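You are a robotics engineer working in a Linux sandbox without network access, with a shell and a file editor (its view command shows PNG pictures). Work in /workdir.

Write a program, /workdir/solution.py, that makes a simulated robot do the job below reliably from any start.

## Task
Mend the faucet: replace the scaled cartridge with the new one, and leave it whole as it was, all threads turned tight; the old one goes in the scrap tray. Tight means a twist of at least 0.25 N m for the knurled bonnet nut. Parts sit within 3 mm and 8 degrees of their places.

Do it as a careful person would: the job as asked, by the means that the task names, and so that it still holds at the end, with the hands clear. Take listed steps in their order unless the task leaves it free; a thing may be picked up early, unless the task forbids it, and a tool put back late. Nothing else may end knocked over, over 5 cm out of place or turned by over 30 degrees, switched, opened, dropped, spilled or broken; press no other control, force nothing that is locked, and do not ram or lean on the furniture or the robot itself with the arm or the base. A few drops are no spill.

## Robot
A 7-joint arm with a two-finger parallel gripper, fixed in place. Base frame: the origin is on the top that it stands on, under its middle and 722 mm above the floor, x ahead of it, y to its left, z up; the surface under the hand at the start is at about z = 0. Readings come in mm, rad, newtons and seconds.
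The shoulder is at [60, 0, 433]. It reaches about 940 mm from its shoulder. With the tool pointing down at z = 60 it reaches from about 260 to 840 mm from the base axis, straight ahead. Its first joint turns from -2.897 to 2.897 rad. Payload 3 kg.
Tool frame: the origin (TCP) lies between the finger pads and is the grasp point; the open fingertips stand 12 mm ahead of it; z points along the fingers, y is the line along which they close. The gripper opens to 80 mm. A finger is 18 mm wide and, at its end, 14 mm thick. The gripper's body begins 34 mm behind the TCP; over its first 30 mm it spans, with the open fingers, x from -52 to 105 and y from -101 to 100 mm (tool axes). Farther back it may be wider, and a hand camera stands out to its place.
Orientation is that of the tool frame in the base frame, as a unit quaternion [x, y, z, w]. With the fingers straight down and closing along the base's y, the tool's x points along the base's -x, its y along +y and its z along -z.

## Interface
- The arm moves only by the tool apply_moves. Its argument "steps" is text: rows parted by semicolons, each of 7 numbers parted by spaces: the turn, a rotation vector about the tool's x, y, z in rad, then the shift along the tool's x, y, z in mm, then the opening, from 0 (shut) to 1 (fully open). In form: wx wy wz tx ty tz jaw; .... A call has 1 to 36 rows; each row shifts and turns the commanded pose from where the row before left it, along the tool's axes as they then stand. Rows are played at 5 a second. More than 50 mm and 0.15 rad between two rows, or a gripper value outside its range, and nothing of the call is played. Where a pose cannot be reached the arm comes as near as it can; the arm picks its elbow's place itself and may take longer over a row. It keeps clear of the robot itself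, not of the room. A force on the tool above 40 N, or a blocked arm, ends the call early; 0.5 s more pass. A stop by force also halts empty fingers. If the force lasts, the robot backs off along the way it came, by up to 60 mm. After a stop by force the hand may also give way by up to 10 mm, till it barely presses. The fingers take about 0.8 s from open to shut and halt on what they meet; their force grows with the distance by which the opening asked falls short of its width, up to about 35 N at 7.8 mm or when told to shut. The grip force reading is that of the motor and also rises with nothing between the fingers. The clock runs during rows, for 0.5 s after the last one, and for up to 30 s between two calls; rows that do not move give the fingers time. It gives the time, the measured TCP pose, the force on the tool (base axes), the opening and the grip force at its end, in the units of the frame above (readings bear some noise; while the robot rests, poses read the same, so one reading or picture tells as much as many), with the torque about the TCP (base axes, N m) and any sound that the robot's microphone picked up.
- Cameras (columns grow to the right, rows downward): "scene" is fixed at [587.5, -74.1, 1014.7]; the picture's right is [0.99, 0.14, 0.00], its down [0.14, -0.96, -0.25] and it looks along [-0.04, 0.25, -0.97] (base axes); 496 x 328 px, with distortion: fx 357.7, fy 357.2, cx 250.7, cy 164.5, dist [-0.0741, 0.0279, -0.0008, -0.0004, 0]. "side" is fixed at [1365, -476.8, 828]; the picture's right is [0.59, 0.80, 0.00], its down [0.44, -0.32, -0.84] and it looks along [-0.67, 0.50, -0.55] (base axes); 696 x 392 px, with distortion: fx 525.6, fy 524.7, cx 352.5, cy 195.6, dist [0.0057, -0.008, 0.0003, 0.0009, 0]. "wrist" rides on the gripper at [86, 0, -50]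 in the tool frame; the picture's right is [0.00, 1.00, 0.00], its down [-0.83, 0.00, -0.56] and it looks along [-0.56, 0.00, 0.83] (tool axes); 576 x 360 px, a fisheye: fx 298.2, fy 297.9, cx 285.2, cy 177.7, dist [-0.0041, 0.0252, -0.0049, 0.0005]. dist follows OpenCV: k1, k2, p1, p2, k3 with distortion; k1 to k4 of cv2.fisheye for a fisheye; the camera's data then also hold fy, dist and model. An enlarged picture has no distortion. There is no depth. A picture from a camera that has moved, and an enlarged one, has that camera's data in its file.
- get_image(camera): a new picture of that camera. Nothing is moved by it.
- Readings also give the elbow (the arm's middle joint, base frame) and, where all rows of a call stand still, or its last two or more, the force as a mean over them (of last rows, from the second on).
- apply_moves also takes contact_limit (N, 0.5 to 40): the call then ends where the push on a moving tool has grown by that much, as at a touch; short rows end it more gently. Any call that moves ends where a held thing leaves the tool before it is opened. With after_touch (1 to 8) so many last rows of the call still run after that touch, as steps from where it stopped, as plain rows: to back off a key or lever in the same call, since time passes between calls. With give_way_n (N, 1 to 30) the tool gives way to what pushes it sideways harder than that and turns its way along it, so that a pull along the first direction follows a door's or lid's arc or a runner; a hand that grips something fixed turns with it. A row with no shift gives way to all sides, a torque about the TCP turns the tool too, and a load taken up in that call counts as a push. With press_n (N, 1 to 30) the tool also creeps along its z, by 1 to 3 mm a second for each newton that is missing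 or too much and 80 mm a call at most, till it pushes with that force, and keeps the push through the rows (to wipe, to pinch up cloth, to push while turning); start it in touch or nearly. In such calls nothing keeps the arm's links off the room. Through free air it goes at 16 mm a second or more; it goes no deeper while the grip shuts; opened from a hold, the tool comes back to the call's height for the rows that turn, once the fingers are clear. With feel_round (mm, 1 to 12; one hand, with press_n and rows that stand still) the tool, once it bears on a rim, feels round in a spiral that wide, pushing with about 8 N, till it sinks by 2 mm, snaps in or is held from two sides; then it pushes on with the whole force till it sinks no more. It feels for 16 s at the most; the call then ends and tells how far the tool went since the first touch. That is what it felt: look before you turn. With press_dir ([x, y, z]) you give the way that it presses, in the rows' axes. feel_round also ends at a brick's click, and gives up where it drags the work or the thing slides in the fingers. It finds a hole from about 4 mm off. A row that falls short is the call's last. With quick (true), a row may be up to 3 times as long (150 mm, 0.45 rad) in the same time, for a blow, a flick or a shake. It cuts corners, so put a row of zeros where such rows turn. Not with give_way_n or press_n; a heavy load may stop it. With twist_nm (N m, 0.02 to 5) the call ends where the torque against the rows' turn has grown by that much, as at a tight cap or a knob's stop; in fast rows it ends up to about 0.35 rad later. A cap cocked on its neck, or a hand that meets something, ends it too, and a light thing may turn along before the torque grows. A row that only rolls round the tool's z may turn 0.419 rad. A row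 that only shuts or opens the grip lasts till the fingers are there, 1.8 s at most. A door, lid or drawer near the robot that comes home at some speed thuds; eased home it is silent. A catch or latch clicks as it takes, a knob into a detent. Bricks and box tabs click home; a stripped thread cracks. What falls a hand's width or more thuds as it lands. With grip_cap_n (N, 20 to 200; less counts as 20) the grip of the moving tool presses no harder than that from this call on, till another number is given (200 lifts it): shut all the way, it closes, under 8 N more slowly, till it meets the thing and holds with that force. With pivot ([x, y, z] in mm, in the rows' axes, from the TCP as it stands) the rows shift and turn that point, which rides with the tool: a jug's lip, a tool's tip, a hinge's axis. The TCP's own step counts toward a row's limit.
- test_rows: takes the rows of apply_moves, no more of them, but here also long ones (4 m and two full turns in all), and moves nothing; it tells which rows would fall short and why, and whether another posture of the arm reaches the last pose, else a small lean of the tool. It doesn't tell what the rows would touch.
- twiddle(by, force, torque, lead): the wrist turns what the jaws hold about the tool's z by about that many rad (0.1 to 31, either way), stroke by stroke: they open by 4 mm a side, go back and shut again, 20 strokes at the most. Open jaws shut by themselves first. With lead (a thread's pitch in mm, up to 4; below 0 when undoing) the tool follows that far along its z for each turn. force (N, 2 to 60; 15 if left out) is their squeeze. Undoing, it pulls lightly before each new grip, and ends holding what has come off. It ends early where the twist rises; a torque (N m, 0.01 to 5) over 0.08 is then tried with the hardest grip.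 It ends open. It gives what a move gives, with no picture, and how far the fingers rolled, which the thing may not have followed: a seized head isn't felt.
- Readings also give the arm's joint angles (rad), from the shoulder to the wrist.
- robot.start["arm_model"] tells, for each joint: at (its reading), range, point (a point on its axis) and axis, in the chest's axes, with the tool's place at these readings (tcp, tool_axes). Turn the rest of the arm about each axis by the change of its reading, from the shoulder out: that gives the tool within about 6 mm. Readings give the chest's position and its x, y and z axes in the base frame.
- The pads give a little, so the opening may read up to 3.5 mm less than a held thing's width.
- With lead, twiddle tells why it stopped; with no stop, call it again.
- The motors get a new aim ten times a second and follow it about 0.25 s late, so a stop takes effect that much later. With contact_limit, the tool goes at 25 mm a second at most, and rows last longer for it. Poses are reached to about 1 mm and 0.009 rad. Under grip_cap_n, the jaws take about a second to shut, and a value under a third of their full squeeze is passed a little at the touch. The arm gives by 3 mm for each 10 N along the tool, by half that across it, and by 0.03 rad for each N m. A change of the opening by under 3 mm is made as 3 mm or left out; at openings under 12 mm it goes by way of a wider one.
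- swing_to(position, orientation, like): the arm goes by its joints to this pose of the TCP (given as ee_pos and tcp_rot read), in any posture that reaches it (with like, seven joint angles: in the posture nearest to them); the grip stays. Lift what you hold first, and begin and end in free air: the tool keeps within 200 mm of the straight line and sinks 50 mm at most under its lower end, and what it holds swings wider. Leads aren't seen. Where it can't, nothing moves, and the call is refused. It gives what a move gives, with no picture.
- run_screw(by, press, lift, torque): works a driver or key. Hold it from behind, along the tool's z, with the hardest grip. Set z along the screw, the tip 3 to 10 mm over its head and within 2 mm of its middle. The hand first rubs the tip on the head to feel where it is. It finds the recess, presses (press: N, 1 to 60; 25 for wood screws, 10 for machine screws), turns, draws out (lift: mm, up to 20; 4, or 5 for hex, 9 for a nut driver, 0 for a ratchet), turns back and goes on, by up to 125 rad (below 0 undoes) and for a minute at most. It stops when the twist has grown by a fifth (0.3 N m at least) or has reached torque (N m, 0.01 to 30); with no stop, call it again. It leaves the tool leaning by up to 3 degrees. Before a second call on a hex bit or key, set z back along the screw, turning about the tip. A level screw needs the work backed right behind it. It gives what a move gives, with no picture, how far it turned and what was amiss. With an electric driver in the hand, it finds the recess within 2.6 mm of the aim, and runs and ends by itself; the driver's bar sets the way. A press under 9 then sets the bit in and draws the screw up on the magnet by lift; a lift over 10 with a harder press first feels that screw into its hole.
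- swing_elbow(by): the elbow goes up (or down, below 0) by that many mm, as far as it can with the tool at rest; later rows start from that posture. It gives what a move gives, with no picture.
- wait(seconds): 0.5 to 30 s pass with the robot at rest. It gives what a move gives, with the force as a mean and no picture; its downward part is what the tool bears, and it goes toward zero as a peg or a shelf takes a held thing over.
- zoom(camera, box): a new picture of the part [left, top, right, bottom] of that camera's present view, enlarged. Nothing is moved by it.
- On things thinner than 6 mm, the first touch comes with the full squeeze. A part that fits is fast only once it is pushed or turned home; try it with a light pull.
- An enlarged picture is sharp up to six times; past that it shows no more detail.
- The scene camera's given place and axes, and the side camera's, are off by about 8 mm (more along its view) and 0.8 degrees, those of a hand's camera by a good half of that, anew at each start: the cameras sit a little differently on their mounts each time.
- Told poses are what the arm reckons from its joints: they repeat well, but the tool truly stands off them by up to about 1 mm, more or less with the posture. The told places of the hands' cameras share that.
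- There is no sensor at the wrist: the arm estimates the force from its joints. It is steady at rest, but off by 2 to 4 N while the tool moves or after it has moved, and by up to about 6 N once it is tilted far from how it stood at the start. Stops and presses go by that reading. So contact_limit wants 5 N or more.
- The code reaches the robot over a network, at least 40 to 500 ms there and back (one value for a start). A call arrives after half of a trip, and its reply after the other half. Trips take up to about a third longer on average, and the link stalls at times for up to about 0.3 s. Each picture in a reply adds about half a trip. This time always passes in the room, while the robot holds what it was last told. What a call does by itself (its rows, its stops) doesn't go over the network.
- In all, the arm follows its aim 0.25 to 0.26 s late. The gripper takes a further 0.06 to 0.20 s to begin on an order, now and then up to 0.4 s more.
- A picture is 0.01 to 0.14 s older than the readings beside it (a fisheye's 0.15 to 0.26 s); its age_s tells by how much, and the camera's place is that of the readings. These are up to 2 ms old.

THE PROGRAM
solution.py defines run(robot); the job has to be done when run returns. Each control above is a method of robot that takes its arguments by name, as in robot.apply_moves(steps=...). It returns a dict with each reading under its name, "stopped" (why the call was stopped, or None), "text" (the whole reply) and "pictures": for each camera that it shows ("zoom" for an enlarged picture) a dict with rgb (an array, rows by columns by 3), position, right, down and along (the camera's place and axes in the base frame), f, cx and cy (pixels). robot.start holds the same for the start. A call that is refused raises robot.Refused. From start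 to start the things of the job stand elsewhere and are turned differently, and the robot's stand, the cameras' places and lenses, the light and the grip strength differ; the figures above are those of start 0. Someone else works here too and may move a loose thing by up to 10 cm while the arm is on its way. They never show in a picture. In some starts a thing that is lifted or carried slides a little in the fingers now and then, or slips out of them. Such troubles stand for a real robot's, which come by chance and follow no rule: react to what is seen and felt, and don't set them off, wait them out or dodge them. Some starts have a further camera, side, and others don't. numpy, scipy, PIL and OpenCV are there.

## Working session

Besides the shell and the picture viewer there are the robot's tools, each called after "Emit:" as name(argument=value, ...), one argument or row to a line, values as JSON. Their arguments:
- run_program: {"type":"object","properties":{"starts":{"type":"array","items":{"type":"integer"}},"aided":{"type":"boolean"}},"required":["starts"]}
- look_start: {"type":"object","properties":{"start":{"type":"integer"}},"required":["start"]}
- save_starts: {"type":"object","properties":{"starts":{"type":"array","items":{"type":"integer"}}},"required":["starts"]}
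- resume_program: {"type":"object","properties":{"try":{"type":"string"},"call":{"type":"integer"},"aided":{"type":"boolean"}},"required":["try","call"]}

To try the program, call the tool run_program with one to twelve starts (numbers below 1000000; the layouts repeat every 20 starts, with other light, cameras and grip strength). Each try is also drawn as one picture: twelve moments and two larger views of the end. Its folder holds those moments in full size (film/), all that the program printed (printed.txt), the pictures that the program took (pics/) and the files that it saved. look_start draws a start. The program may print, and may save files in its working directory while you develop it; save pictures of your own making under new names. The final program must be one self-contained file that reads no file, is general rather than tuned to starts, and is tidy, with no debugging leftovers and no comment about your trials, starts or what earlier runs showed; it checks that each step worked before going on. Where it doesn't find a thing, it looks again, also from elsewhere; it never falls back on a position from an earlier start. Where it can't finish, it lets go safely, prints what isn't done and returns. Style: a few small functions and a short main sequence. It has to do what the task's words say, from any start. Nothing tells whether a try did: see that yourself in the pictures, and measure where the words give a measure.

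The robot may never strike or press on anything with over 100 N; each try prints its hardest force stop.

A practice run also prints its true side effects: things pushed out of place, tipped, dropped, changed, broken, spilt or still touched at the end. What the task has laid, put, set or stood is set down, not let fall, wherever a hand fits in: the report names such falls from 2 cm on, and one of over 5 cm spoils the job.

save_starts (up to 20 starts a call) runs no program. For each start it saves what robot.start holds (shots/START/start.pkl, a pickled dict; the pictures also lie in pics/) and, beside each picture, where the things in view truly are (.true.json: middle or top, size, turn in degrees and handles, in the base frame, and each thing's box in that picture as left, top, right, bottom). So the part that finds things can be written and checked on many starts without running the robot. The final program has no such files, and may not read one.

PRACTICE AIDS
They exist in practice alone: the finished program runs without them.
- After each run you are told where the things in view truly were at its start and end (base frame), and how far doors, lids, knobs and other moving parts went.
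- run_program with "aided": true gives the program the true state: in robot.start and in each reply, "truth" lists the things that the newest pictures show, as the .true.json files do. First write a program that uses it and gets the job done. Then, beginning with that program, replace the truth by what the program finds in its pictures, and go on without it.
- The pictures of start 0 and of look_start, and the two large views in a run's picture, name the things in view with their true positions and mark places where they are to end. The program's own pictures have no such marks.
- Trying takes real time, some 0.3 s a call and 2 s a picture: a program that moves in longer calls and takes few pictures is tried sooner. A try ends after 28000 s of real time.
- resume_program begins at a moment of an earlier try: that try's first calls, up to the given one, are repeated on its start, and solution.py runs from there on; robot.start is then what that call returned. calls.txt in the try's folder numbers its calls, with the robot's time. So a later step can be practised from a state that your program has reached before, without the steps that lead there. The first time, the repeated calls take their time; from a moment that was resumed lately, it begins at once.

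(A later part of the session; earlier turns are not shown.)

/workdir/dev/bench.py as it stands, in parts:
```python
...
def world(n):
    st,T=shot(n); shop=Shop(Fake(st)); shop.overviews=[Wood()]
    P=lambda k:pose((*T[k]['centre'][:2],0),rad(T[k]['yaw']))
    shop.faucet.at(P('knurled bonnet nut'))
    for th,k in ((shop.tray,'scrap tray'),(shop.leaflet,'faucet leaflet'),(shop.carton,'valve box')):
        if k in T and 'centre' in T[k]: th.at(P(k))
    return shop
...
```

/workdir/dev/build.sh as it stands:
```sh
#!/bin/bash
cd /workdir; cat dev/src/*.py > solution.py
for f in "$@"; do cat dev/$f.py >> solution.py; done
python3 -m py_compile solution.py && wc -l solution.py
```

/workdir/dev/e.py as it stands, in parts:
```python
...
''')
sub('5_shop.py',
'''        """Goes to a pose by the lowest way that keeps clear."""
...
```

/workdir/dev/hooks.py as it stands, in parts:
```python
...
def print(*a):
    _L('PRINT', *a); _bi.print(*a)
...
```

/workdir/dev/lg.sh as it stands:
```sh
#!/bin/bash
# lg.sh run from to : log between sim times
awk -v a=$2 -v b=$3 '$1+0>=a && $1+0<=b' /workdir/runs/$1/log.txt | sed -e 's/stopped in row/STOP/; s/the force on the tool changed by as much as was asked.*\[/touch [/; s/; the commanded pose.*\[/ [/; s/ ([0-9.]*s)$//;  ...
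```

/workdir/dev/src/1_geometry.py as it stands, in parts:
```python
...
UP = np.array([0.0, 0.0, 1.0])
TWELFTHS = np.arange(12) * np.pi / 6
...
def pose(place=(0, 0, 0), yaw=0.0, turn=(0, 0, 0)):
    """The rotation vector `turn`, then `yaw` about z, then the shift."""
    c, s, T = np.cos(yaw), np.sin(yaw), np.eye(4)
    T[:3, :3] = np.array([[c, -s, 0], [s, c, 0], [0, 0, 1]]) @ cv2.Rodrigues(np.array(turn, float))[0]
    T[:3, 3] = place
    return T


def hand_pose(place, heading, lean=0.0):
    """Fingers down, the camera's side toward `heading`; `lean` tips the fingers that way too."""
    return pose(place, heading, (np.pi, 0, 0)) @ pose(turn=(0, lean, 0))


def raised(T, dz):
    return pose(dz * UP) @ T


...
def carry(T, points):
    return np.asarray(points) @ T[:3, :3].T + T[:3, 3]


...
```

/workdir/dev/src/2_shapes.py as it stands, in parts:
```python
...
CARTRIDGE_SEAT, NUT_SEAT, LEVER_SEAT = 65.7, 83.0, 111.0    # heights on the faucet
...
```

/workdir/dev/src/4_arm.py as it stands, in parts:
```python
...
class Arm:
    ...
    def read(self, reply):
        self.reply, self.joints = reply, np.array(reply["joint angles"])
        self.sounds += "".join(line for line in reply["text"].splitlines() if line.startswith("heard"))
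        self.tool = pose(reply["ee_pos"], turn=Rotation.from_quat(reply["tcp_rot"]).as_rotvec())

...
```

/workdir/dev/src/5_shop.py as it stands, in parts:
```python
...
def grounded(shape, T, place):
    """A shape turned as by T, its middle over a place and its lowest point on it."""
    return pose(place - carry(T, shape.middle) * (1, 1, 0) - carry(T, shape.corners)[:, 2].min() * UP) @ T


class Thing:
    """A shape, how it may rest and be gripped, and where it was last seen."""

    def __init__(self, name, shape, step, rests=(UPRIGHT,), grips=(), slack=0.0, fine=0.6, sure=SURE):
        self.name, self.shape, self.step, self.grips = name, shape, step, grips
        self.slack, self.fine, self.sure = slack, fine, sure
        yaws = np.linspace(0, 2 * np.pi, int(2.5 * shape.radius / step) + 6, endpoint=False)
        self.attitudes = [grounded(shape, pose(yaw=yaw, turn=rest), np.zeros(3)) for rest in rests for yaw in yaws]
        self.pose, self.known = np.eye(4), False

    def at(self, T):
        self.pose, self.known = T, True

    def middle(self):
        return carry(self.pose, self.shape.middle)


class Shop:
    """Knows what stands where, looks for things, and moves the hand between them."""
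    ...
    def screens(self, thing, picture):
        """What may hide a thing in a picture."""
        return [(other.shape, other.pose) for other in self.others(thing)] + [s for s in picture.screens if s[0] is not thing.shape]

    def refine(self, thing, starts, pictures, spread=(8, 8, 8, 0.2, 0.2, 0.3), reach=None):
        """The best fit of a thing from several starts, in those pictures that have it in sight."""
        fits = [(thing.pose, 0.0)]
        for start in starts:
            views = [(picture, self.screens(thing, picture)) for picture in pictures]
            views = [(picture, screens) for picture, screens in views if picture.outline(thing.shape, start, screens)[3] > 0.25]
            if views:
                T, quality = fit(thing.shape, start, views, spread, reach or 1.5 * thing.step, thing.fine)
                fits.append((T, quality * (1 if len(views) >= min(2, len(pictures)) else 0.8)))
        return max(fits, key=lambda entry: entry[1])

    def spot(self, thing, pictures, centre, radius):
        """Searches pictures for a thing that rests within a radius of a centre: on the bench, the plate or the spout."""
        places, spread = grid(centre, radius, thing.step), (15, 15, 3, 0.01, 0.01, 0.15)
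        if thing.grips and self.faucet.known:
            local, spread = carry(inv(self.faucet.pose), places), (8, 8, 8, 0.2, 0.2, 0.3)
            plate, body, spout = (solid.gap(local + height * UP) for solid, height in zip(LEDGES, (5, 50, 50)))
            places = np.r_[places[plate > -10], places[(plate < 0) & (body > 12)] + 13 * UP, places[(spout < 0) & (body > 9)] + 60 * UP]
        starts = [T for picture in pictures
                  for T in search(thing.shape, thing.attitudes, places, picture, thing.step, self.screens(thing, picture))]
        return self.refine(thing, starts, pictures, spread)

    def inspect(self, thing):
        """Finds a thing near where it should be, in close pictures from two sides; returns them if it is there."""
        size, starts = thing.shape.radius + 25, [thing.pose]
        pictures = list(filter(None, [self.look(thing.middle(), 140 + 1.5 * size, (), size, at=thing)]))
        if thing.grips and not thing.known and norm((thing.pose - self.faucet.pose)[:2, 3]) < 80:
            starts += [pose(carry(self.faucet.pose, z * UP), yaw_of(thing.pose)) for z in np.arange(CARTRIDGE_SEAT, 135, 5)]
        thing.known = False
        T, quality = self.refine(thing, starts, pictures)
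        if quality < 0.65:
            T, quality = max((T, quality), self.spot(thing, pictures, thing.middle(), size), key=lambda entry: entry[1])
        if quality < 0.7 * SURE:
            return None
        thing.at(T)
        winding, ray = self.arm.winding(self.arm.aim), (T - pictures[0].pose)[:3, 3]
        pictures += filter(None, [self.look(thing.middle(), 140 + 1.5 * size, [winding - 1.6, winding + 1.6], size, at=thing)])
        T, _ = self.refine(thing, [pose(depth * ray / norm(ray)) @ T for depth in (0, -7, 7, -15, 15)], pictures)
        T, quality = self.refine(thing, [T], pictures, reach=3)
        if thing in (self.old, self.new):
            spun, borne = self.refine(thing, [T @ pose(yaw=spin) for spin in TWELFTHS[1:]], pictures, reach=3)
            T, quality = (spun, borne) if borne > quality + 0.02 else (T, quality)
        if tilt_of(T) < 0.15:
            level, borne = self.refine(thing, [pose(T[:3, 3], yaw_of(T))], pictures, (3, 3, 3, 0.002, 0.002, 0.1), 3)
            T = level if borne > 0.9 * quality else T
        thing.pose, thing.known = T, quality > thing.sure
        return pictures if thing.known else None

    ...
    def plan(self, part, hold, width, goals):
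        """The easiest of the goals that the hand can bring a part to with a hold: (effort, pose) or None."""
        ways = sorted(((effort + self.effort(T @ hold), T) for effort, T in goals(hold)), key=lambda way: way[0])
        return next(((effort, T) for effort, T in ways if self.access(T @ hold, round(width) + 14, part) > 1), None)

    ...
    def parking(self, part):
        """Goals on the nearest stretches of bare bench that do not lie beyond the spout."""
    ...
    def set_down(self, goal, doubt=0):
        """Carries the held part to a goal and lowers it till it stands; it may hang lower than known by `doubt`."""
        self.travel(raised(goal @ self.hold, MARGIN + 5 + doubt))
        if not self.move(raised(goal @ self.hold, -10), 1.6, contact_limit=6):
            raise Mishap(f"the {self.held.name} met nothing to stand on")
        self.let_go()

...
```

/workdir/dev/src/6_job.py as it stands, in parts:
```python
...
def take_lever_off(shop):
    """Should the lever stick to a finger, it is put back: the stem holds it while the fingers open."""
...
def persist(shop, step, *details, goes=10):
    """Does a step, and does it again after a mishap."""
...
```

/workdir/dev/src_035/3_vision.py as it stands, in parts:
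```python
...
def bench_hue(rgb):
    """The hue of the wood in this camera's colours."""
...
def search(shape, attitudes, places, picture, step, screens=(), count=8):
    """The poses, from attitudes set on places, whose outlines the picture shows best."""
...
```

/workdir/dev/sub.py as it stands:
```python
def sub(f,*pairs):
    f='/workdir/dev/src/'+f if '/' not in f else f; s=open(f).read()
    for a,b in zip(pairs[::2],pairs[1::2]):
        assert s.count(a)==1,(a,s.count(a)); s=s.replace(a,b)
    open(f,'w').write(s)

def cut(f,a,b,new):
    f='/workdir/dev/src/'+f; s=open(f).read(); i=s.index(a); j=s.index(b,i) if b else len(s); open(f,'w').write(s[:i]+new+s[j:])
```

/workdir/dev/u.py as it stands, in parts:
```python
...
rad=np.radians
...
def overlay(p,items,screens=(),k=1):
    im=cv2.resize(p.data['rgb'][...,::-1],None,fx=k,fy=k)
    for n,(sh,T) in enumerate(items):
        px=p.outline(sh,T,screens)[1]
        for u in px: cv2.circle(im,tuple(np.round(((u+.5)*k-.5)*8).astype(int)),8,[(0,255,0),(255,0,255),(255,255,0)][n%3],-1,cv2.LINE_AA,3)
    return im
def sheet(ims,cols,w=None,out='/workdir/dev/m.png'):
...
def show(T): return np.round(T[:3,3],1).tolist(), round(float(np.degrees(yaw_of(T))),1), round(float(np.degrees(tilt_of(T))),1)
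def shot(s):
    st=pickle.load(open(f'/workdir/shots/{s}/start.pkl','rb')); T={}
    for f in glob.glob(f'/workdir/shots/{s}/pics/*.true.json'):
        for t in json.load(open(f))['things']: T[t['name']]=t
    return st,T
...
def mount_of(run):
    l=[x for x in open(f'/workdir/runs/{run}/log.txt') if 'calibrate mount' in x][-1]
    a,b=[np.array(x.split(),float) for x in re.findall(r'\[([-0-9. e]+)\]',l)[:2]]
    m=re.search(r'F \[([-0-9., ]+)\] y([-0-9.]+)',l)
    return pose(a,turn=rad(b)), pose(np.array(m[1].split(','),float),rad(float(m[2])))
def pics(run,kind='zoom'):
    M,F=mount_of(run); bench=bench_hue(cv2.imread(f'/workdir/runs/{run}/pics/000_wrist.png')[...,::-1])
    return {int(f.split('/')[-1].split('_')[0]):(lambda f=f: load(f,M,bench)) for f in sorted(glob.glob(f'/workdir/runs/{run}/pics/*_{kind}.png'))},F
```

View /workdir/dev/m.png

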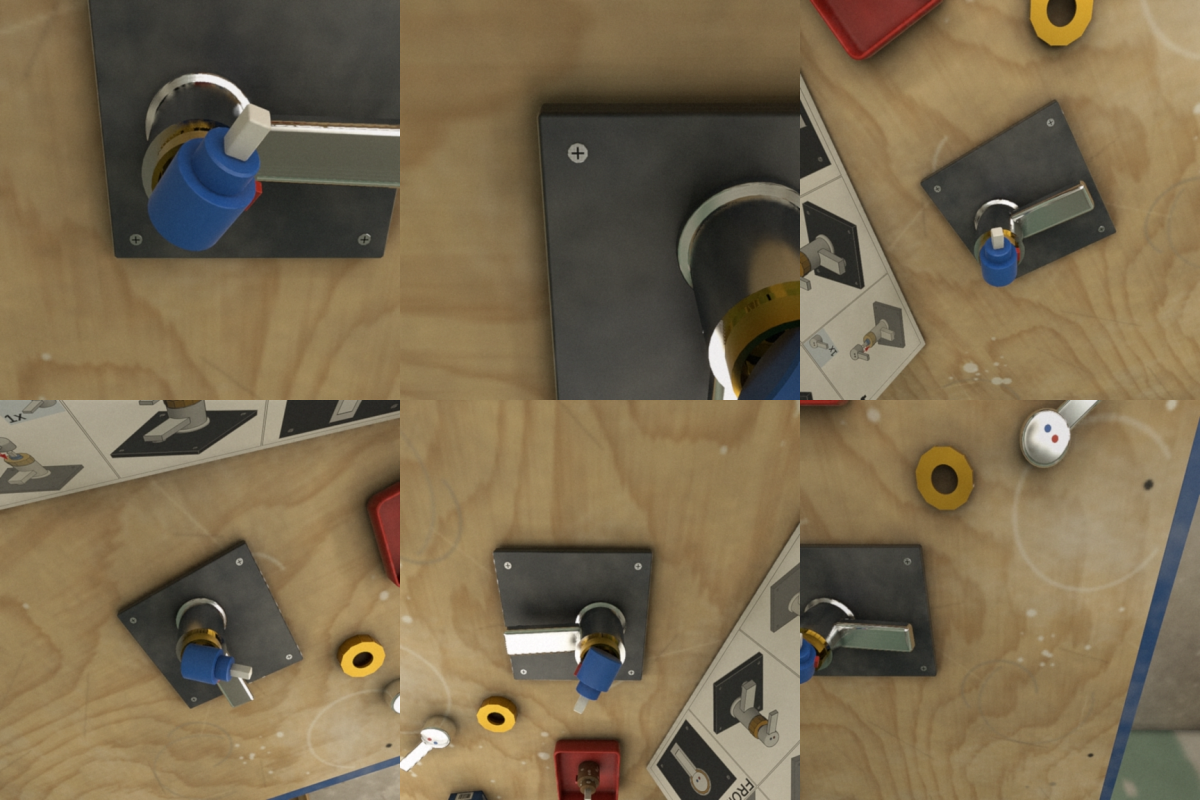

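```bash
cd /workdir; rm -f dev/m.png; cat > /tmp/e4.py <<'EOF'
exec(open('/workdir/dev/sub.py').read())
sub('5_shop.py',
'''class Thing:''','''def leaning(shape, spins):
    """Attitudes of a shape that leans on something or has got caught."""
    return [grounded(shape, pose(yaw=yaw, turn=(0, tilt, 0)) @ pose(yaw=spin), 0 * UP)
            for tilt in np.radians(np.arange(22, 181, 22.5)) for yaw in TWELFTHS for spin in spins]


class Thing:''',
'''    def spot(self, thing, pictures, centre, radius):
        """Searches pictures for a thing that rests within a radius of a centre: on the bench, the plate or the spout."""
''','''    def spot(self, thing, pictures, centre, radius, attitudes=None):
        """Searches pictures for a thing within a radius of a centre: on the bench, or on the faucet's plate, spout or top."""
''',
'''            places = np.r_[places[plate > -10], places[(plate < 0) & (body > 12)] + 13 * UP, places[(spout < 0) & (body > 9)] + 60 * UP]
        starts = [T for picture in pictures
                  for T in search(thing.shape, thing.attitudes, places, picture, thing.step, self.screens(thing, picture))]
''','''            levels = ((0, plate > -10), (13, (plate < 0) & (body > 12)), (60, (spout < 0) & (body > 9)), (85, body < 0), (105, body < 0))
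            places = np.concatenate([places[there] + height * UP for height, there in levels])
        starts = [T for picture in pictures for T in
                  search(thing.shape, attitudes or thing.attitudes, places, picture, thing.step, self.screens(thing, picture))]
''',
'''        if quality < 0.65:
            T, quality = max((T, quality), self.spot(thing, pictures, thing.middle(), size), key=lambda entry: entry[1])
''','''        if quality < 0.65:
            T, quality = best((T, quality), self.spot(thing, pictures, thing.middle(), size))
        if quality < 0.55 and thing.grips:
            attitudes = leaning(thing.shape, TWELFTHS if thing is self.lever else [0])
            T, quality = best((T, quality), self.spot(thing, pictures, thing.middle(), size, attitudes))
''',
'''        return max(fits, key=lambda entry: entry[1])''','''        return best(*fits)''',
'''def leaning(''','''def best(*fits):
    """Of some fits (pose, quality), the one that is borne out best."""
    return max(fits, key=lambda entry: entry[1], default=None)


def leaning(''')
sub('5_shop.py',', default=None','')
EOF
python3 /tmp/e4.py; cat > /tmp/v.py <<'EOF'
exec(open('/workdir/dev/bench.py').read().split("if __name__")[0])
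P,F=pics('036_start53'); shop=world(13); shop.faucet.at(F); ims=[]
for k in (197,203,206):
    p=P[k](); t=time.process_time(); c=np.array([522,235,120.])
    a=shop.spot(shop.new,[p],c,75); b=shop.spot(shop.new,[p],c,75,leaning(shop.new.shape,[0])); print(show(a[0]),round(a[1],2),show(b[0]),round(b[1],2),carry(b[0],(0,0,32)).round(),time.process_time()-t)
    ims.append(overlay(p,[(shop.new.shape,b[0])]))
sheet(ims,3,400)
EOF
python3 /tmp/v.py
```

```text
([533.8, 225.0, 106.8], 161.4, 76.2) 0.59 ([531.6, 227.9, 102.8], 162.9, 67.3) 0.77 [506. 242. 115.] 0.5986881799999999
([526.1, 209.2, 123.6], 137.9, 84.2) 0.44 ([534.0, 228.3, 99.2], 159.7, 69.7) 0.64 [508. 243. 110.] 0.6443898080000001
([504.4, 242.8, 107.0], -13.5, 108.0) 0.51 ([530.9, 228.6, 95.9], 162.6, 71.3) 0.73 [504. 243. 106.] 0.6074683040000002
```

```bash
cd /workdir; grep "calibrate" runs/036_start59/log.txt | cut -c1-200; grep "refine faucet leaf\|refine leaflet\|refine scrap\|refine carton\|refine new" runs/036_start59/log.txt | head -4 | cut -c1-120; cat > dev/res59.py <<'EOF'


class Wood:
    colours=np.zeros((9,9),int)
    def project(s,p): return np.ones((len(p),2))*4
    def shows(s,p): return np.ones(len(p),bool)
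def _go(robot):
    st=dict(robot.start); st['pictures']={'wrist':robot.get_image(camera='wrist')['pictures']['wrist']}; robot.start=st
    shop=Shop(robot); shop.overviews=[Wood()]; shop.bench['wrist']=bench_hue(cv2.imread('/workdir/runs/036_start59/pics/000_wrist.png')[...,::-1]) if 0 else shop.bench['wrist']
    shop.mount=MOUNT; F=FP
    for thing, height in ((shop.faucet, 0), (shop.old, CARTRIDGE_SEAT), (shop.nut, NUT_SEAT), (shop.lever, LEVER_SEAT)): thing.at(raised(F,height))
    shop.new.at(pose((193,472,0))); shop.tray.at(pose((463,598,0),np.pi/4)); shop.leaflet.at(LEAF)
    shop.held,shop.hold,shop.width,shop.arm.opening=shop.lever,hand_pose((0.1,-0.1,15),-np.pi/2),44.0,0
    global take_off
    real=take_off
    def once(shop,part):
        global take_off
        take_off=real; shop.set_down(shop.plan(part,shop.hold,44,shop.parking(part))[1])
    take_off=once
    try: take_lever_off(shop)
    except Mishap as m:
        print('M',m); persist(shop,take_lever_off)
    print('done',shop.held)
_run=_go
EOF
python3 - <<'EOF'
exec(open('/workdir/dev/u.py').read())
M,F=mount_of('036_start59'); st,T=shot(19); k=T['faucet leaflet']
open('/workdir/dev/res59.py','a').write('MOUNT=np.array(%s); FP=np.array(%s); LEAF=pose((%f,%f,0),%f)\n'%(M.tolist(),F.tolist(),*k['centre'][:2],rad(k['yaw'])))
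EOF
dev/build.sh hooks res59
```

```text
  39.0 c12 calibrate mount [-5.07  0.19  5.91] [0.09 0.06 0.02] F [257.6, 421.5, 0.9] y45.1 t0.1 (1.5s)
  54.4 c18 refine leaflet n24 p3 [125.0, 639.0, -2.7] y51.5 t0.6 q0.68 (2.0s)
  54.4 c18 refine carton n24 p3 [692.3, 529.1, -2.3] y52.6 t0.2 q0.73 (1.2s)
  54.4 c18 refine scrap tray n24 p3 [464.3, 599.6, -4.6] y-135.0 t0.2 q0.62 (1.8s)
  54.4 c18 refine new cartridge n24 p3 [191.0, 472.2, -0.8] y-91.7 t0.3 q0.55 (2.6s)
1272 solution.py
```

Emit:
resume_program(
  try="036_start59",
  call=30,
)

```text
start 59: the program ran to its end; ended at 203 s after 43 calls; force stops 1, the hardest at 40 N; side effects: none; picture: runs/042_start59/film.png
truly, at the start (base frame, mm): new cartridge middle [193.0, 472.0, 32.0], turned 73.0 degrees; knurled bonnet nut middle [258.0, 421.0, 93.0], turned 45.0 degrees; faucet lever middle [281.0, 397.0, 129.0], turned 45.0 degrees; scrap tray top [463.0, 598.0, 4.0], turned 45.0 degrees
truly, at the end (base frame, mm): new cartridge middle [193.0, 472.0, 32.0], turned 73.0 degrees; knurled bonnet nut middle [258.0, 421.0, 93.0], turned 45.0 degrees; faucet lever middle [-43.0, 344.0, 18.0], turned 59.0 degrees; scaled cartridge middle [259.0, 420.0, 98.0], turned 45.0 degrees; scrap tray top [463.0, 598.0, 4.0], turned 45.0 degrees; faucet leaflet middle [127.0, 638.0, 133.0], turned 52.0 degrees
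M the lever clings to a finger
done None
```

```bash
cd /workdir; dev/lg.sh 042_start59 0 999 190 | grep -v " spot \| n1 p\|travel"
```

```text
 118.3 c4   > {'contact_limit': 6} [-72.7, 360.7, 15.5] h-30 l0 w44.0 F [0.1, -0.6, 2.0] T [0.18, -0.01, 0.27] STOP 15: touch []
 134.8 c13 refine lever n3 p1 [257.8, 421.1, 138.6] y45.4 t0.5 q0.73
 140.1 c16 line_up hold [0.3, 0.0, 15.1] h-90 l-0 goal [257.8, 421.7, 128.0] h-45 l-0
 143.8 c17   > {'contact_limit': 10} [258.1, 422.0, 128.1] h-45 l-0 w43.7 F [2.3, -0.8, 1.7] T [0.14, 0.16, 0.3] STOP 13: touch []
 148.4 c19   > {} [258.1, 421.7, 126.7] h-45 l-0 w43.7 F [-5.0, -8.0, 29.2] T [-0.12, -0.02, -0.1]  ['heard: snap']
 152.3 c21   > {} [257.3, 420.9, 126.4] h-45 l0 w46.6 F [1.4, -1.4, 2.8] T [0.19, -0.04, 0.44] STOP 1: the force on the tool passed its limit at 40 N (the readings are from after the stop); 
 155.9 c23 PRINT M the lever clings to a finger
 163.9 c28 refine lever n5 p2 [257.3, 421.2, 111.5] y46.1 t0.7 q0.74
 163.9 c28 choose lever hold [0.0, -0.0, 15.0] h-90 l0 hand [257.4, 421.2, 126.5] h-44 l0 goal [-72.4, 361.5, 0.0] y60.0 t0.0 by [-72.4, 361.5, 15.0] h-30 l0
 180.3 c35   > {'contact_limit': 8} [257.5, 422.1, 126.1] h-44 l0 w59.6 F [-0.2, -1.1, 1.5] T [0.32, -0.09, 0.06]  []
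 182.4 c36 take lever w44.0 hold [0.3, 0.1, 14.5] h-90 l-0 hand [257.4, 421.9, 125.9] h-44 l0
 186.9 c37   > {} [257.3, 421.7, 149.9] h-44 l0 w44.0 F [0.2, -1.9, -0.6] T [0.33, -0.21, 0.18]  ['heard: pop']
 197.9 c40   > {'contact_limit': 6} [-72.0, 363.3, 14.4] h-30 l-0 w44.0 F [0.6, -0.9, 1.8] T [0.13, -0.07, 0.21] STOP 15: touch []
 203.1 c43 PRINT done None
 203.1 c43 end real 82s cpu 5s
```

```bash
cd /workdir; dev/build.sh hooks drops
```

```text
1274 solution.py
```

Emit:
run_program(
  starts=[67,68,69,70,71,72,73,74,75,76,77,78],
)

```text
start 67: the program ran to its end; ended at 764 s after 368 calls; force stops 0; side effects: none; picture: runs/043_start67/film.png
truly, at the start (base frame, mm): new cartridge middle [401.0, 276.0, 32.0], turned -6.0 degrees; knurled bonnet nut middle [329.0, 421.0, 93.0], turned 45.0 degrees; faucet lever middle [352.0, 398.0, 129.0], turned 45.0 degrees; scrap tray top [534.0, 598.0, 4.0], turned 45.0 degrees; faucet leaflet middle [88.0, 558.0, 133.0], turned 51.0 degrees
truly, at the end (base frame, mm): new cartridge middle [330.0, 420.0, 98.0], turned 45.0 degrees; knurled bonnet nut middle [329.0, 421.0, 93.0], turned -6.0 degrees; faucet lever middle [352.0, 397.0, 129.0], turned 44.0 degrees; scaled cartridge middle [533.0, 598.0, 36.0], turned -1.0 degrees; scrap tray top [534.0, 598.0, 4.0], turned 45.0 degrees; faucet leaflet middle [88.0, 558.0, 133.0], turned 51.0 degrees; scrap tray middle [534.0, 598.0, 14.0], turned 45.0 degrees
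Mishap: the bonnet nut slipped in the fingers.
Mishap: the lever slipped in the fingers.
Mishap: the hand met something on its way to the lever.
The faucet is mended.

start 68: the program ran to its end; ended at 871 s after 477 calls; force stops 1, the hardest at 40 N; side effects: none; picture: runs/043_start68/film.png
truly, at the start (base frame, mm): new cartridge middle [722.0, 193.0, 32.0], turned -31.0 degrees; knurled bonnet nut middle [570.0, 135.0, 93.0], turned -180.0 degrees; faucet lever middle [570.0, 168.0, 129.0], turned 180.0 degrees; scrap tray top [300.0, 155.0, 4.0], turned 180.0 degrees; faucet leaflet middle [521.0, -71.0, 133.0], turned -176.0 degrees
truly, at the end (base frame, mm): new cartridge middle [570.0, 137.0, 98.0], turned 177.0 degrees; knurled bonnet nut middle [570.0, 135.0, 93.0], turned 159.0 degrees; faucet lever middle [572.0, 168.0, 129.0], turned 176.0 degrees; scaled cartridge middle [301.0, 165.0, 36.0], turned -29.0 degrees; scrap tray top [300.0, 155.0, 4.0], turned 180.0 degrees; faucet leaflet middle [521.0, -71.0, 133.0], turned -176.0 degrees
Mishap: the lever slipped in the fingers.
Mishap: the scaled cartridge slipped in the fingers.
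Mishap: the new cartridge does not go on.
Mishap: the new cartridge does not go on.
Mishap: the new cartridge slipped in the fingers.
Mishap: the hand met something on its way to the bonnet nut.
Mishap: the hand met something on its way to the bonnet nut.
Mishap: the hand met something on its way to the bonnet nut.
The faucet is mended.

start 69: the program ran to its end; ended at 656 s after 372 calls; force stops 0; side effects: none; picture: runs/043_start69/film.png
truly, at the start (base frame, mm): new cartridge middle [295.0, 376.0, 32.0], turned -174.0 degrees; knurled bonnet nut middle [329.0, 492.0, 93.0], turned 45.0 degrees; faucet lever middle [352.0, 468.0, 129.0], turned 45.0 degrees; scrap tray top [534.0, 668.0, 4.0], turned 45.0 degrees; faucet leaflet middle [102.0, 542.0, 133.0], turned 60.0 degrees
truly, at the end (base frame, mm): new cartridge middle [330.0, 491.0, 98.0], turned 48.0 degrees; knurled bonnet nut middle [329.0, 492.0, 93.0], turned 21.0 degrees; faucet lever middle [352.0, 468.0, 129.0], turned 45.0 degrees; scaled cartridge middle [531.0, 664.0, 36.0], turned -33.0 degrees; scrap tray top [534.0, 668.0, 4.0], turned 45.0 degrees; faucet leaflet middle [102.0, 542.0, 133.0], turned 60.0 degrees; scrap tray middle [534.0, 668.0, 14.0], turned 45.0 degrees
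Mishap: the bonnet nut slipped in the fingers.
Mishap: the bonnet nut slipped in the fingers.
Mishap: the bonnet nut does not go on.
Mishap: the lever slipped in the fingers.
The faucet is mended.

start 70: the program ran to its end; ended at 623 s after 318 calls; force stops 0; side effects: none; picture: runs/043_start70/film.png
truly, at the start (base frame, mm): new cartridge middle [705.0, 153.0, 32.0], turned -93.0 degrees; knurled bonnet nut middle [570.0, 235.0, 93.0], turned -180.0 degrees; faucet lever middle [570.0, 268.0, 129.0], turned 180.0 degrees; scrap tray top [300.0, 255.0, 4.0], turned 180.0 degrees; faucet leaflet middle [433.0, -75.0, 133.0], turned -162.0 degrees; scrap tray middle [300.0, 255.0, 14.0], turned 180.0 degrees
truly, at the end (base frame, mm): new cartridge middle [570.0, 237.0, 98.0], turned -178.0 degrees; knurled bonnet nut middle [570.0, 235.0, 93.0], turned -144.0 degrees; faucet lever middle [569.0, 268.0, 129.0], turned -179.0 degrees; scaled cartridge middle [300.0, 253.0, 36.0], turned -90.0 degrees; scrap tray top [300.0, 255.0, 4.0], turned -180.0 degrees; faucet leaflet middle [433.0, -75.0, 133.0], turned -162.0 degrees
Mishap: the new cartridge slipped in the fingers.
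The faucet is mended.

start 71: the program ran to its end; ended at 679 s after 376 calls; force stops 1, the hardest at 40 N; side effects: none; picture: runs/043_start71/film.png
truly, at the start (base frame, mm): new cartridge middle [86.0, 629.0, 32.0], turned -114.0 degrees; knurled bonnet nut middle [265.0, 570.0, 93.0], turned -90.0 degrees; faucet lever middle [232.0, 570.0, 129.0], turned -90.0 degrees; scrap tray top [245.0, 300.0, 4.0], turned -90.0 degrees; scrap tray middle [245.0, 300.0, 14.0], turned -90.0 degrees
truly, at the end (base frame, mm): new cartridge middle [263.0, 570.0, 98.0], turned -87.0 degrees; knurled bonnet nut middle [265.0, 570.0, 93.0], turned -80.0 degrees; faucet lever middle [232.0, 568.0, 129.0], turned -87.0 degrees; scaled cartridge middle [246.0, 297.0, 36.0], turned -60.0 degrees; scrap tray top [243.0, 299.0, 4.0], turned -90.0 degrees; faucet leaflet middle [617.0, 599.0, 133.0], turned -81.0 degrees; scrap tray middle [243.0, 299.0, 14.0], turned -90.0 degrees
Mishap: the lever slipped in the fingers.
Mishap: the new cartridge slipped in the fingers.
Mishap: the bonnet nut slipped in the fingers.
Mishap: the bonnet nut has been moved.
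Mishap: the bonnet nut slipped in the fingers.
The faucet is mended.

start 72: the program ran to its end; ended at 1787 s after 772 calls; force stops 0; side effects: none; picture: runs/043_start72/film.png
truly, at the start (base frame, mm): new cartridge middle [362.0, -327.0, 32.0], turned 136.0 degrees; knurled bonnet nut middle [534.0, -272.0, 93.0], turned 135.0 degrees; faucet lever middle [557.0, -249.0, 129.0], turned 135.0 degrees; scrap tray top [357.0, -67.0, 4.0], turned 135.0 degrees; scrap tray middle [357.0, -67.0, 14.0], turned 135.0 degrees; valve box middle [428.0, 159.0, 25.0], turned 145.0 degrees
truly, at the end (base frame, mm): new cartridge middle [551.0, -268.0, 112.0], turned 118.0 degrees; knurled bonnet nut middle [524.0, -169.0, 24.0], turned -145.0 degrees; faucet lever middle [557.0, 59.0, 18.0], turned -166.0 degrees; scaled cartridge middle [374.0, -59.0, 36.0], turned -143.0 degrees; scrap tray top [357.0, -67.0, 4.0], turned 135.0 degrees
Mishap: the bonnet nut slipped in the fingers.
Mishap: the scaled cartridge slipped in the fingers.
Mishap: the new cartridge slipped in the fingers.
Mishap: the new cartridge is nowhere to be seen.
Mishap: the new cartridge is nowhere to be seen.
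Mishap: the new cartridge is nowhere to be seen.
Mishap: the new cartridge is nowhere to be seen.
Mishap: the new cartridge is nowhere to be seen.
Mishap: the new cartridge is nowhere to be seen.
Mishap: the new cartridge is nowhere to be seen.
Mishap: the new cartridge is nowhere to be seen.
Mishap: the new cartridge is nowhere to be seen.
Stopped, as the new cartridge is nowhere to be seen. Not done: fit the new cartridge; screw the bonnet nut tight; press the lever on.

start 73: the program ran to its end; ended at 587 s after 300 calls; force stops 0; side effects: none; picture: runs/043_start73/film.png
truly, at the start (base frame, mm): new cartridge middle [713.0, 305.0, 32.0], turned -144.0 degrees; knurled bonnet nut middle [520.0, 235.0, 93.0], turned -180.0 degrees; faucet lever middle [520.0, 268.0, 129.0], turned 180.0 degrees; scrap tray top [250.0, 255.0, 4.0], turned 180.0 degrees; faucet leaflet middle [419.0, 1.0, 133.0], turned 161.0 degrees
truly, at the end (base frame, mm): new cartridge middle [520.0, 237.0, 98.0], turned 180.0 degrees; knurled bonnet nut middle [520.0, 235.0, 93.0], turned -146.0 degrees; faucet lever middle [520.0, 268.0, 129.0], turned 180.0 degrees; scaled cartridge middle [249.0, 255.0, 36.0], turned -91.0 degrees; scrap tray top [250.0, 255.0, 4.0], turned -180.0 degrees; faucet leaflet middle [419.0, 1.0, 133.0], turned 161.0 degrees
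Mishap: the lever slipped in the fingers.
Mishap: the new cartridge has been moved.
The faucet is mended.

start 74: the program ran to its end; ended at 741 s after 389 calls; force stops 1, the hardest at 40 N; side effects: wj lever is still touched; picture: runs/043_start74/film.png
truly, at the start (base frame, mm): new cartridge middle [492.0, 354.0, 32.0], turned -175.0 degrees; knurled bonnet nut middle [530.0, 265.0, 93.0], turned 0.0 degrees; faucet lever middle [530.0, 232.0, 129.0], turned 0.0 degrees; scrap tray top [800.0, 245.0, 4.0], turned 0.0 degrees
truly, at the end (base frame, mm): new cartridge middle [530.0, 263.0, 98.0], turned -1.0 degrees; knurled bonnet nut middle [530.0, 265.0, 93.0], turned 37.0 degrees; faucet lever middle [320.0, 262.0, 58.0], turned 0.0 degrees; scaled cartridge middle [801.0, 244.0, 36.0], turned 89.0 degrees; scrap tray top [800.0, 245.0, 4.0], turned 0.0 degrees; faucet leaflet middle [518.0, 525.0, 133.0], turned -8.0 degrees
Mishap: the lever slipped in the fingers.
Mishap: the scaled cartridge slipped in the fingers.
Mishap: the lever slipped in the fingers.
Mishap: the lever clings to a finger.
Mishap: the lever clings to a finger.
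Mishap: the lever clings to a finger.
Mishap: the lever clings to a finger.
Mishap: the lever clings to a finger.
Mishap: the lever clings to a finger.
Mishap: the lever clings to a finger.
Mishap: the lever clings to a finger.
Mishap: the lever clings to a finger.
Stopped, as the lever clings to a finger. Not done: press the lever on.
Mishap: the lever clings to a finger.
Mishap: the lever clings to a finger.
Mishap: the lever clings to a finger.
 set_down
    self.let_go()
    ~~~~~~~~~~~^^
  File "solution.py", line 835, in let_go
    raise Clinging(f"the {part.name} clings to a finger")
<run_path>.Clinging: the lever clings to a finger

During handling of the above exception, another exception occurred:

Traceback (most recent call last):
  File "solution.py", line 1245, in run
    try: _run(_R(robot))
         ~~~~^^^^^^^^^^^
  File "solution.py", line 1194, in run
    withdraw(shop)
    ~~~~~~~~^^^^^^
  File "solution.py", line 1174, in withdraw
    shop.let_go()
    ~~~~~~~~~~~^^
  File "solution.py", line 835, in let_go
    raise Clinging(f"the {part.name} clings to a finger")
<run_path>.Clinging: the lever clings to a finger

start 75: the program ran to its end; ended at 743 s after 407 calls; force stops 0; side effects: none; picture: runs/043_start75/film.png
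truly, at the start (base frame, mm): new cartridge middle [262.0, 256.0, 32.0], turned 116.0 degrees; knurled bonnet nut middle [329.0, 350.0, 93.0], turned 45.0 degrees; faucet lever middle [352.0, 327.0, 129.0], turned 45.0 degrees; scrap tray top [534.0, 527.0, 4.0], turned 45.0 degrees; faucet leaflet middle [181.0, 650.0, 133.0], turned 45.0 degrees; scrap tray middle [534.0, 527.0, 14.0], turned 45.0 degrees
truly, at the end (base frame, mm): new cartridge middle [330.0, 349.0, 98.0], turned 44.0 degrees; knurled bonnet nut middle [329.0, 350.0, 93.0], turned 175.0 degrees; faucet lever middle [351.0, 326.0, 129.0], turned 43.0 degrees; scaled cartridge middle [536.0, 526.0, 36.0], turned 171.0 degrees; scrap tray top [534.0, 527.0, 4.0], turned 45.0 degrees; scrap tray middle [534.0, 527.0, 14.0], turned 45.0 degrees; faucet leaflet middle [181.0, 650.0, 133.0], turned 45.0 degrees
Mishap: the lever slipped in the fingers.
Mishap: the scaled cartridge slipped in the fingers.
Mishap: the bonnet nut slipped in the fingers.
Mishap: the bonnet nut has been moved.
The faucet is mended.

start 76: the program ran to its end; ended at 723 s after 376 calls; force stops 0; side effects: none; picture: runs/043_start76/film.png
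truly, at the start (base frame, mm): new cartridge middle [297.0, 659.0, 32.0], turned 90.0 degrees; knurled bonnet nut middle [308.0, 498.0, 93.0], turned -135.0 degrees; faucet lever middle [284.0, 522.0, 129.0], turned -135.0 degrees; scrap tray top [103.0, 322.0, 4.0], turned -135.0 degrees; valve box middle [-124.0, 392.0, 25.0], turned -125.0 degrees; scrap tray middle [103.0, 322.0, 14.0], turned -135.0 degrees
truly, at the end (base frame, mm): new cartridge middle [307.0, 500.0, 98.0], turned -134.0 degrees; knurled bonnet nut middle [308.0, 498.0, 93.0], turned -97.0 degrees; faucet lever middle [284.0, 521.0, 129.0], turned -134.0 degrees; scaled cartridge middle [104.0, 321.0, 36.0], turned -60.0 degrees; scrap tray top [100.0, 322.0, 4.0], turned -135.0 degrees; faucet leaflet middle [412.0, 328.0, 133.0], turned -134.0 degrees; scrap tray middle [100.0, 322.0, 14.0], turned -135.0 degrees
Mishap: the bonnet nut slipped in the fingers.
Mishap: the bonnet nut has been moved.
Mishap: the new cartridge slipped in the fingers.
Mishap: the lever slipped in the fingers.
Mishap: the lever has been moved.
The faucet is mended.

start 77: the program ran to its end; ended at 776 s after 396 calls; force stops 1, the hardest at 53 N; side effects: none; picture: runs/043_start77/film.png
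truly, at the start (base frame, mm): new cartridge middle [114.0, 784.0, 32.0], turned -68.0 degrees; knurled bonnet nut middle [265.0, 570.0, 93.0], turned -90.0 degrees; faucet lever middle [232.0, 570.0, 129.0], turned -90.0 degrees; scrap tray top [245.0, 300.0, 4.0], turned -90.0 degrees; scrap tray middle [245.0, 300.0, 14.0], turned -90.0 degrees; faucet leaflet middle [483.0, 545.0, 133.0], turned -101.0 degrees
truly, at the end (base frame, mm): new cartridge middle [263.0, 570.0, 98.0], turned -88.0 degrees; knurled bonnet nut middle [265.0, 570.0, 93.0], turned 98.0 degrees; faucet lever middle [232.0, 569.0, 129.0], turned -87.0 degrees; scaled cartridge middle [243.0, 301.0, 36.0], turned -95.0 degrees; scrap tray top [245.0, 300.0, 4.0], turned -90.0 degrees; faucet leaflet middle [483.0, 545.0, 133.0], turned -101.0 degrees; scrap tray middle [245.0, 300.0, 14.0], turned -90.0 degrees
Mishap: the grip on the lever failed.
Mishap: the arm did not get where it should.
Mishap: the bonnet nut slipped in the fingers.
Mishap: the new cartridge slipped in the fingers.
Mishap: the bonnet nut slipped in the fingers.
The faucet is mended.

start 78: the program ran to its end; ended at 796 s after 360 calls; force stops 0; side effects: none; picture: runs/043_start78/film.png
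truly, at the start (base frame, mm): new cartridge middle [732.0, 188.0, 32.0], turned 125.0 degrees; knurled bonnet nut middle [570.0, 235.0, 93.0], turned -180.0 degrees; faucet lever middle [570.0, 268.0, 129.0], turned 180.0 degrees; scrap tray top [300.0, 255.0, 4.0], turned 180.0 degrees; scrap tray middle [300.0, 255.0, 14.0], turned 180.0 degrees
truly, at the end (base frame, mm): new cartridge middle [570.0, 236.0, 98.0], turned 179.0 degrees; knurled bonnet nut middle [570.0, 235.0, 93.0], turned 129.0 degrees; faucet lever middle [571.0, 268.0, 129.0], turned 178.0 degrees; scaled cartridge middle [301.0, 253.0, 36.0], turned -89.0 degrees; scrap tray top [300.0, 255.0, 4.0], turned 180.0 degrees; faucet leaflet middle [599.0, -26.0, 133.0], turned 169.0 degrees
Mishap: the bonnet nut slipped in the fingers.
The faucet is mended.
```

```bash
cd /workdir; echo 77; dev/lg.sh 043_start77 60 135 200 | grep -v " spot " | head -32; echo 72; t=$(grep "DROP new" runs/043_start72/log.txt | awk '{print $1}'); dev/lg.sh 043_start72 $t 9999 150 | grep -v " spot " | head -14
```

```text
77
  63.5 c25 travel [308.7, 592.2, 358.6] h30 l0 q[1.1, 0.4, 0.1, 1.8, -0.0, 1.0, -2.5]
  63.5 c26 refine lever n1 p1 [263.5, 568.3, 105.5] y-88.7 t4.8 q0.64
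  63.5 c26 refine lever n8 p1 [252.3, 560.6, 84.7] y-89.5 t2.3 q0.71
  71.1 c28 travel [276.3, 517.7, 331.9] h-60 l0 q[1.3, 0.2, -0.1, 2.1, 0.0, 0.8, -0.9]
  71.1 c29 refine lever n5 p2 [255.0, 563.0, 90.7] y-89.4 t0.8 q0.40
  71.1 c29 refine lever n1 p2 [255.0, 564.0, 90.7] y-89.9 t2.3 q0.41
  71.1 c29 refine lever n1 p2 [255.4, 563.3, 91.2] y-89.4 t0.0 q0.41
  71.1 c29 choose lever hold [0.0, 0.0, 15.0] h-60 l0 hand [255.4, 563.3, 106.2] h-149 l0 goal [25.0, 568.5, 0.0] y30.0 t0.0 by [25.0, 568.5, 15.0] h-30 l0
  78.8 c31 travel [255.4, 563.3, 146.2] h-149 l0 q[1.5, 0.6, -0.3, 2.0, 0.3, 0.5, 0.5]
  81.0 c34 refine lever n1 p1 [255.3, 562.6, 91.2] y-89.2 t0.0 q0.38
  84.8 c36   > {'contact_limit': 8} [254.6, 562.1, 106.1] h-149 l-0 w60.0 F [-0.4, -0.3, 1.5] T [0.02, 0.01, 0.01]  []
  89.3 c39 PRINT Mishap: the grip on the lever failed.
  92.1 c41 travel [211.6, 538.9, 338.4] h-150 l0 q[1.6, 0.1, -0.3, 2.1, 0.1, 0.8, 0.7]
  92.1 c42 refine lever n1 p1 [256.8, 561.2, 91.4] y-89.4 t3.3 q0.28
  92.1 c42 refine lever n8 p1 [268.8, 571.1, 139.8] y175.3 t173.1 q0.50
  92.1 c42 refine lever n8 p1 [218.9, 612.3, 42.6] y118.7 t109.4 q0.60
 115.2 c44 travel [241.7, 549.7, 263.1] h-60 l0 q[1.4, 0.3, -0.2, 2.1, 0.1, 0.7, -0.9]
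 115.2 c45 refine lever n5 p2 [216.5, 610.2, 48.8] y117.4 t109.3 q0.46
 115.2 c45 refine lever n1 p2 [216.4, 610.2, 48.9] y117.7 t109.3 q0.46
 115.2 c45 choose lever hold [7.5, -2.1, -2.5] h165 l120 hand [214.4, 610.1, 56.8] h-98 l10 goal [9.3, 577.6, 19.8] y165.3 t65.0 by [4.4, 580.4, 25.8] h-30 l55
 123.6 c47   > {} [220.0, 593.6, 162.5] h-84 l7 w50.5 F [1.4, 2.7, -0.9] T [-0.23, 0.01, -0.07] STOP 7: the force on the tool passed its limit at 53 N (the readings are from after the stop); the c []
 123.6 c47 PRINT Mishap: the arm did not get where it should.
 125.8 c49 travel [239.3, 547.6, 269.4] h-60 l0 q[1.4, 0.3, -0.2, 2.1, 0.1, 0.7, -0.9]
 125.8 c50 refine lever n1 p1 [216.4, 610.2, 48.9] y117.7 t109.3 q0.00
 125.8 c50 refine lever n8 p1 [263.3, 584.8, 87.2] y-89.8 t4.2 q0.61
 133.4 c52 travel [219.2, 559.7, 334.4] h-150 l0 q[1.6, 0.2, -0.3, 2.1, 0.1, 0.9, 0.7]
 133.4 c53 refine lever n5 p2 [263.9, 571.8, 104.5] y-89.9 t2.4 q0.37
 133.4 c53 refine lever n1 p2 [264.8, 569.5, 107.6] y-91.1 t3.5 q0.40
 133.4 c53 refine lever n1 p2 [265.0, 569.0, 109.9] y-90.4 t0.0 q0.59
72
 359.6 c185 DROP new cartridge [535.6, -271.2, 166.7]
 362.8 c185   > {} [535.6, -271.2, 166.7] h105 l-10 w80.0 F [-1.6, -0.8, -0.1] T [0.11, 0.0, -0.15] the held thing left the tool []
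 362.8 c185 PRINT Mishap: the new cartridge slipped in the fingers.
 369.8 c190 travel [524.1, -251.6, 310.5] h120 l0 q[0.5, 0.2, -1.0, 2.3, 0.3, 0.8, 0.4]
 369.8 c191 refine new cartridge n15 p1 [532.4, -271.2, 98.2] y131.8 t1.8 q0.25
 369.8 c191 refine new cartridge n8 p1 [514.4, -266.8, 120.4] y11.0 t81.6 q0.46
 369.8 c191 refine new cartridge n8 p1 [519.7, -248.4, 155.6] y-21.4 t136.0 q0.60
 374.9 c193 travel [509.9, -266.4, 317.7] h-150 l0 q[0.3, 0.1, -0.8, 2.3, 0.1, 0.8, -1.1]
 374.9 c194 refine new cartridge n5 p2 [523.1, -254.2, 142.8] y-22.5 t137.1 q0.23
 374.9 c194 refine new cartridge n1 p2 [523.5, -254.5, 141.8] y-22.0 t136.6 q0.23
 374.9 c194 refine new cartridge n11 p2 [524.7, -255.4, 139.4] y-174.4 t135.2 q0.28
 380.2 c196 travel [535.8, -159.5, 354.6] h90 l0 q[0.4, -0.1, -0.7, 2.3, -0.1, 0.9, 1.3]
 383.9 c198 travel [425.0, -272.8, 354.6] h-180 l0 q[-0.6, -0.2, 0.0, 2.5, 0.0, 0.8, -0.6]
 387.9 c200 travel [594.1, -367.9, 354.6] h-60 l0 q[-0.6, 0.4, 0.0, 1.8, -0.0, 1.0, -2.7]
```

```bash
cd /workdir; grep "DROP\|PRINT\| take \|heard" runs/043_start74/log.txt | cut -c1-170 | head -24
```

```text
  83.7 c36 take lever w44.0 hold [-0.8, 0.3, 14.3] h-90 l-0 hand [529.9, 264.9, 125.4] h-89 l-0 (0.1s)
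  87.8 c37   > {} [530.0, 265.0, 149.5] h-89 l-1 w44.0 F [1.6, 0.7, -2.7] T [-0.33, 0.32, 0.01]  ['heard: pop']
  87.8 c39 DROP lever [319.6, 294.8, 33.8]
  91.5 c39 PRINT Mishap: the lever slipped in the fingers.
 124.2 c60 take bonnet nut w52.0 hold [-1.2, -1.3, 15.4] h-90 l0 hand [529.4, 264.0, 98.9] h-105 l0 (0.2s)
 258.5 c121 take scaled cartridge w22.6 hold [-0.5, -0.1, 45.0] h-90 l0 hand [530.3, 264.3, 111.4] h-89 l-0 (0.2s)
 262.6 c124 DROP scaled cartridge [628.5, 256.5, 118.2]
 264.7 c124   > {} [628.5, 256.5, 118.2] h-100 l-0 w79.8 F [1.0, 0.6, 0.2] T [-0.07, 0.17, -0.08] the held thing left the tool ['heard: thud']
 264.7 c124 PRINT Mishap: the scaled cartridge slipped in the fingers.
 296.4 c148 take scaled cartridge w22.8 hold [0.8, 0.9, 49.7] h-150 l10 hand [594.2, 267.0, 63.6] h-158 l10 (0.1s)
 344.6 c178 take new cartridge w22.8 hold [-1.7, -0.4, 48.5] h-150 l-10 hand [555.9, 349.1, 48.2] h35 l-10 (0.2s)
 394.2 c211 take bonnet nut w52.0 hold [0.1, -0.3, 15.9] h-60 l-0 hand [382.1, 353.8, 15.9] h-150 l-0 (0.1s)
 551.4 c285 take lever w43.6 hold [0.2, -0.0, 14.9] h-90 l0 hand [322.2, 288.2, 14.5] h-47 l0 (0.2s)
 555.5 c288 DROP lever [530.6, 263.8, 152.7]
 559.2 c288 PRINT Mishap: the lever slipped in the fingers.
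 576.6 c296 PRINT Mishap: the lever clings to a finger.
 590.4 c304 PRINT Mishap: the lever clings to a finger.
 604.3 c312 PRINT Mishap: the lever clings to a finger.
 618.4 c320 PRINT Mishap: the lever clings to a finger.
 632.4 c328 PRINT Mishap: the lever clings to a finger.
 646.2 c336 PRINT Mishap: the lever clings to a finger.
 660.0 c344 PRINT Mishap: the lever clings to a finger.
 674.3 c352 PRINT Mishap: the lever clings to a finger.
 688.1 c360 PRINT Mishap: the lever clings to a finger.
```

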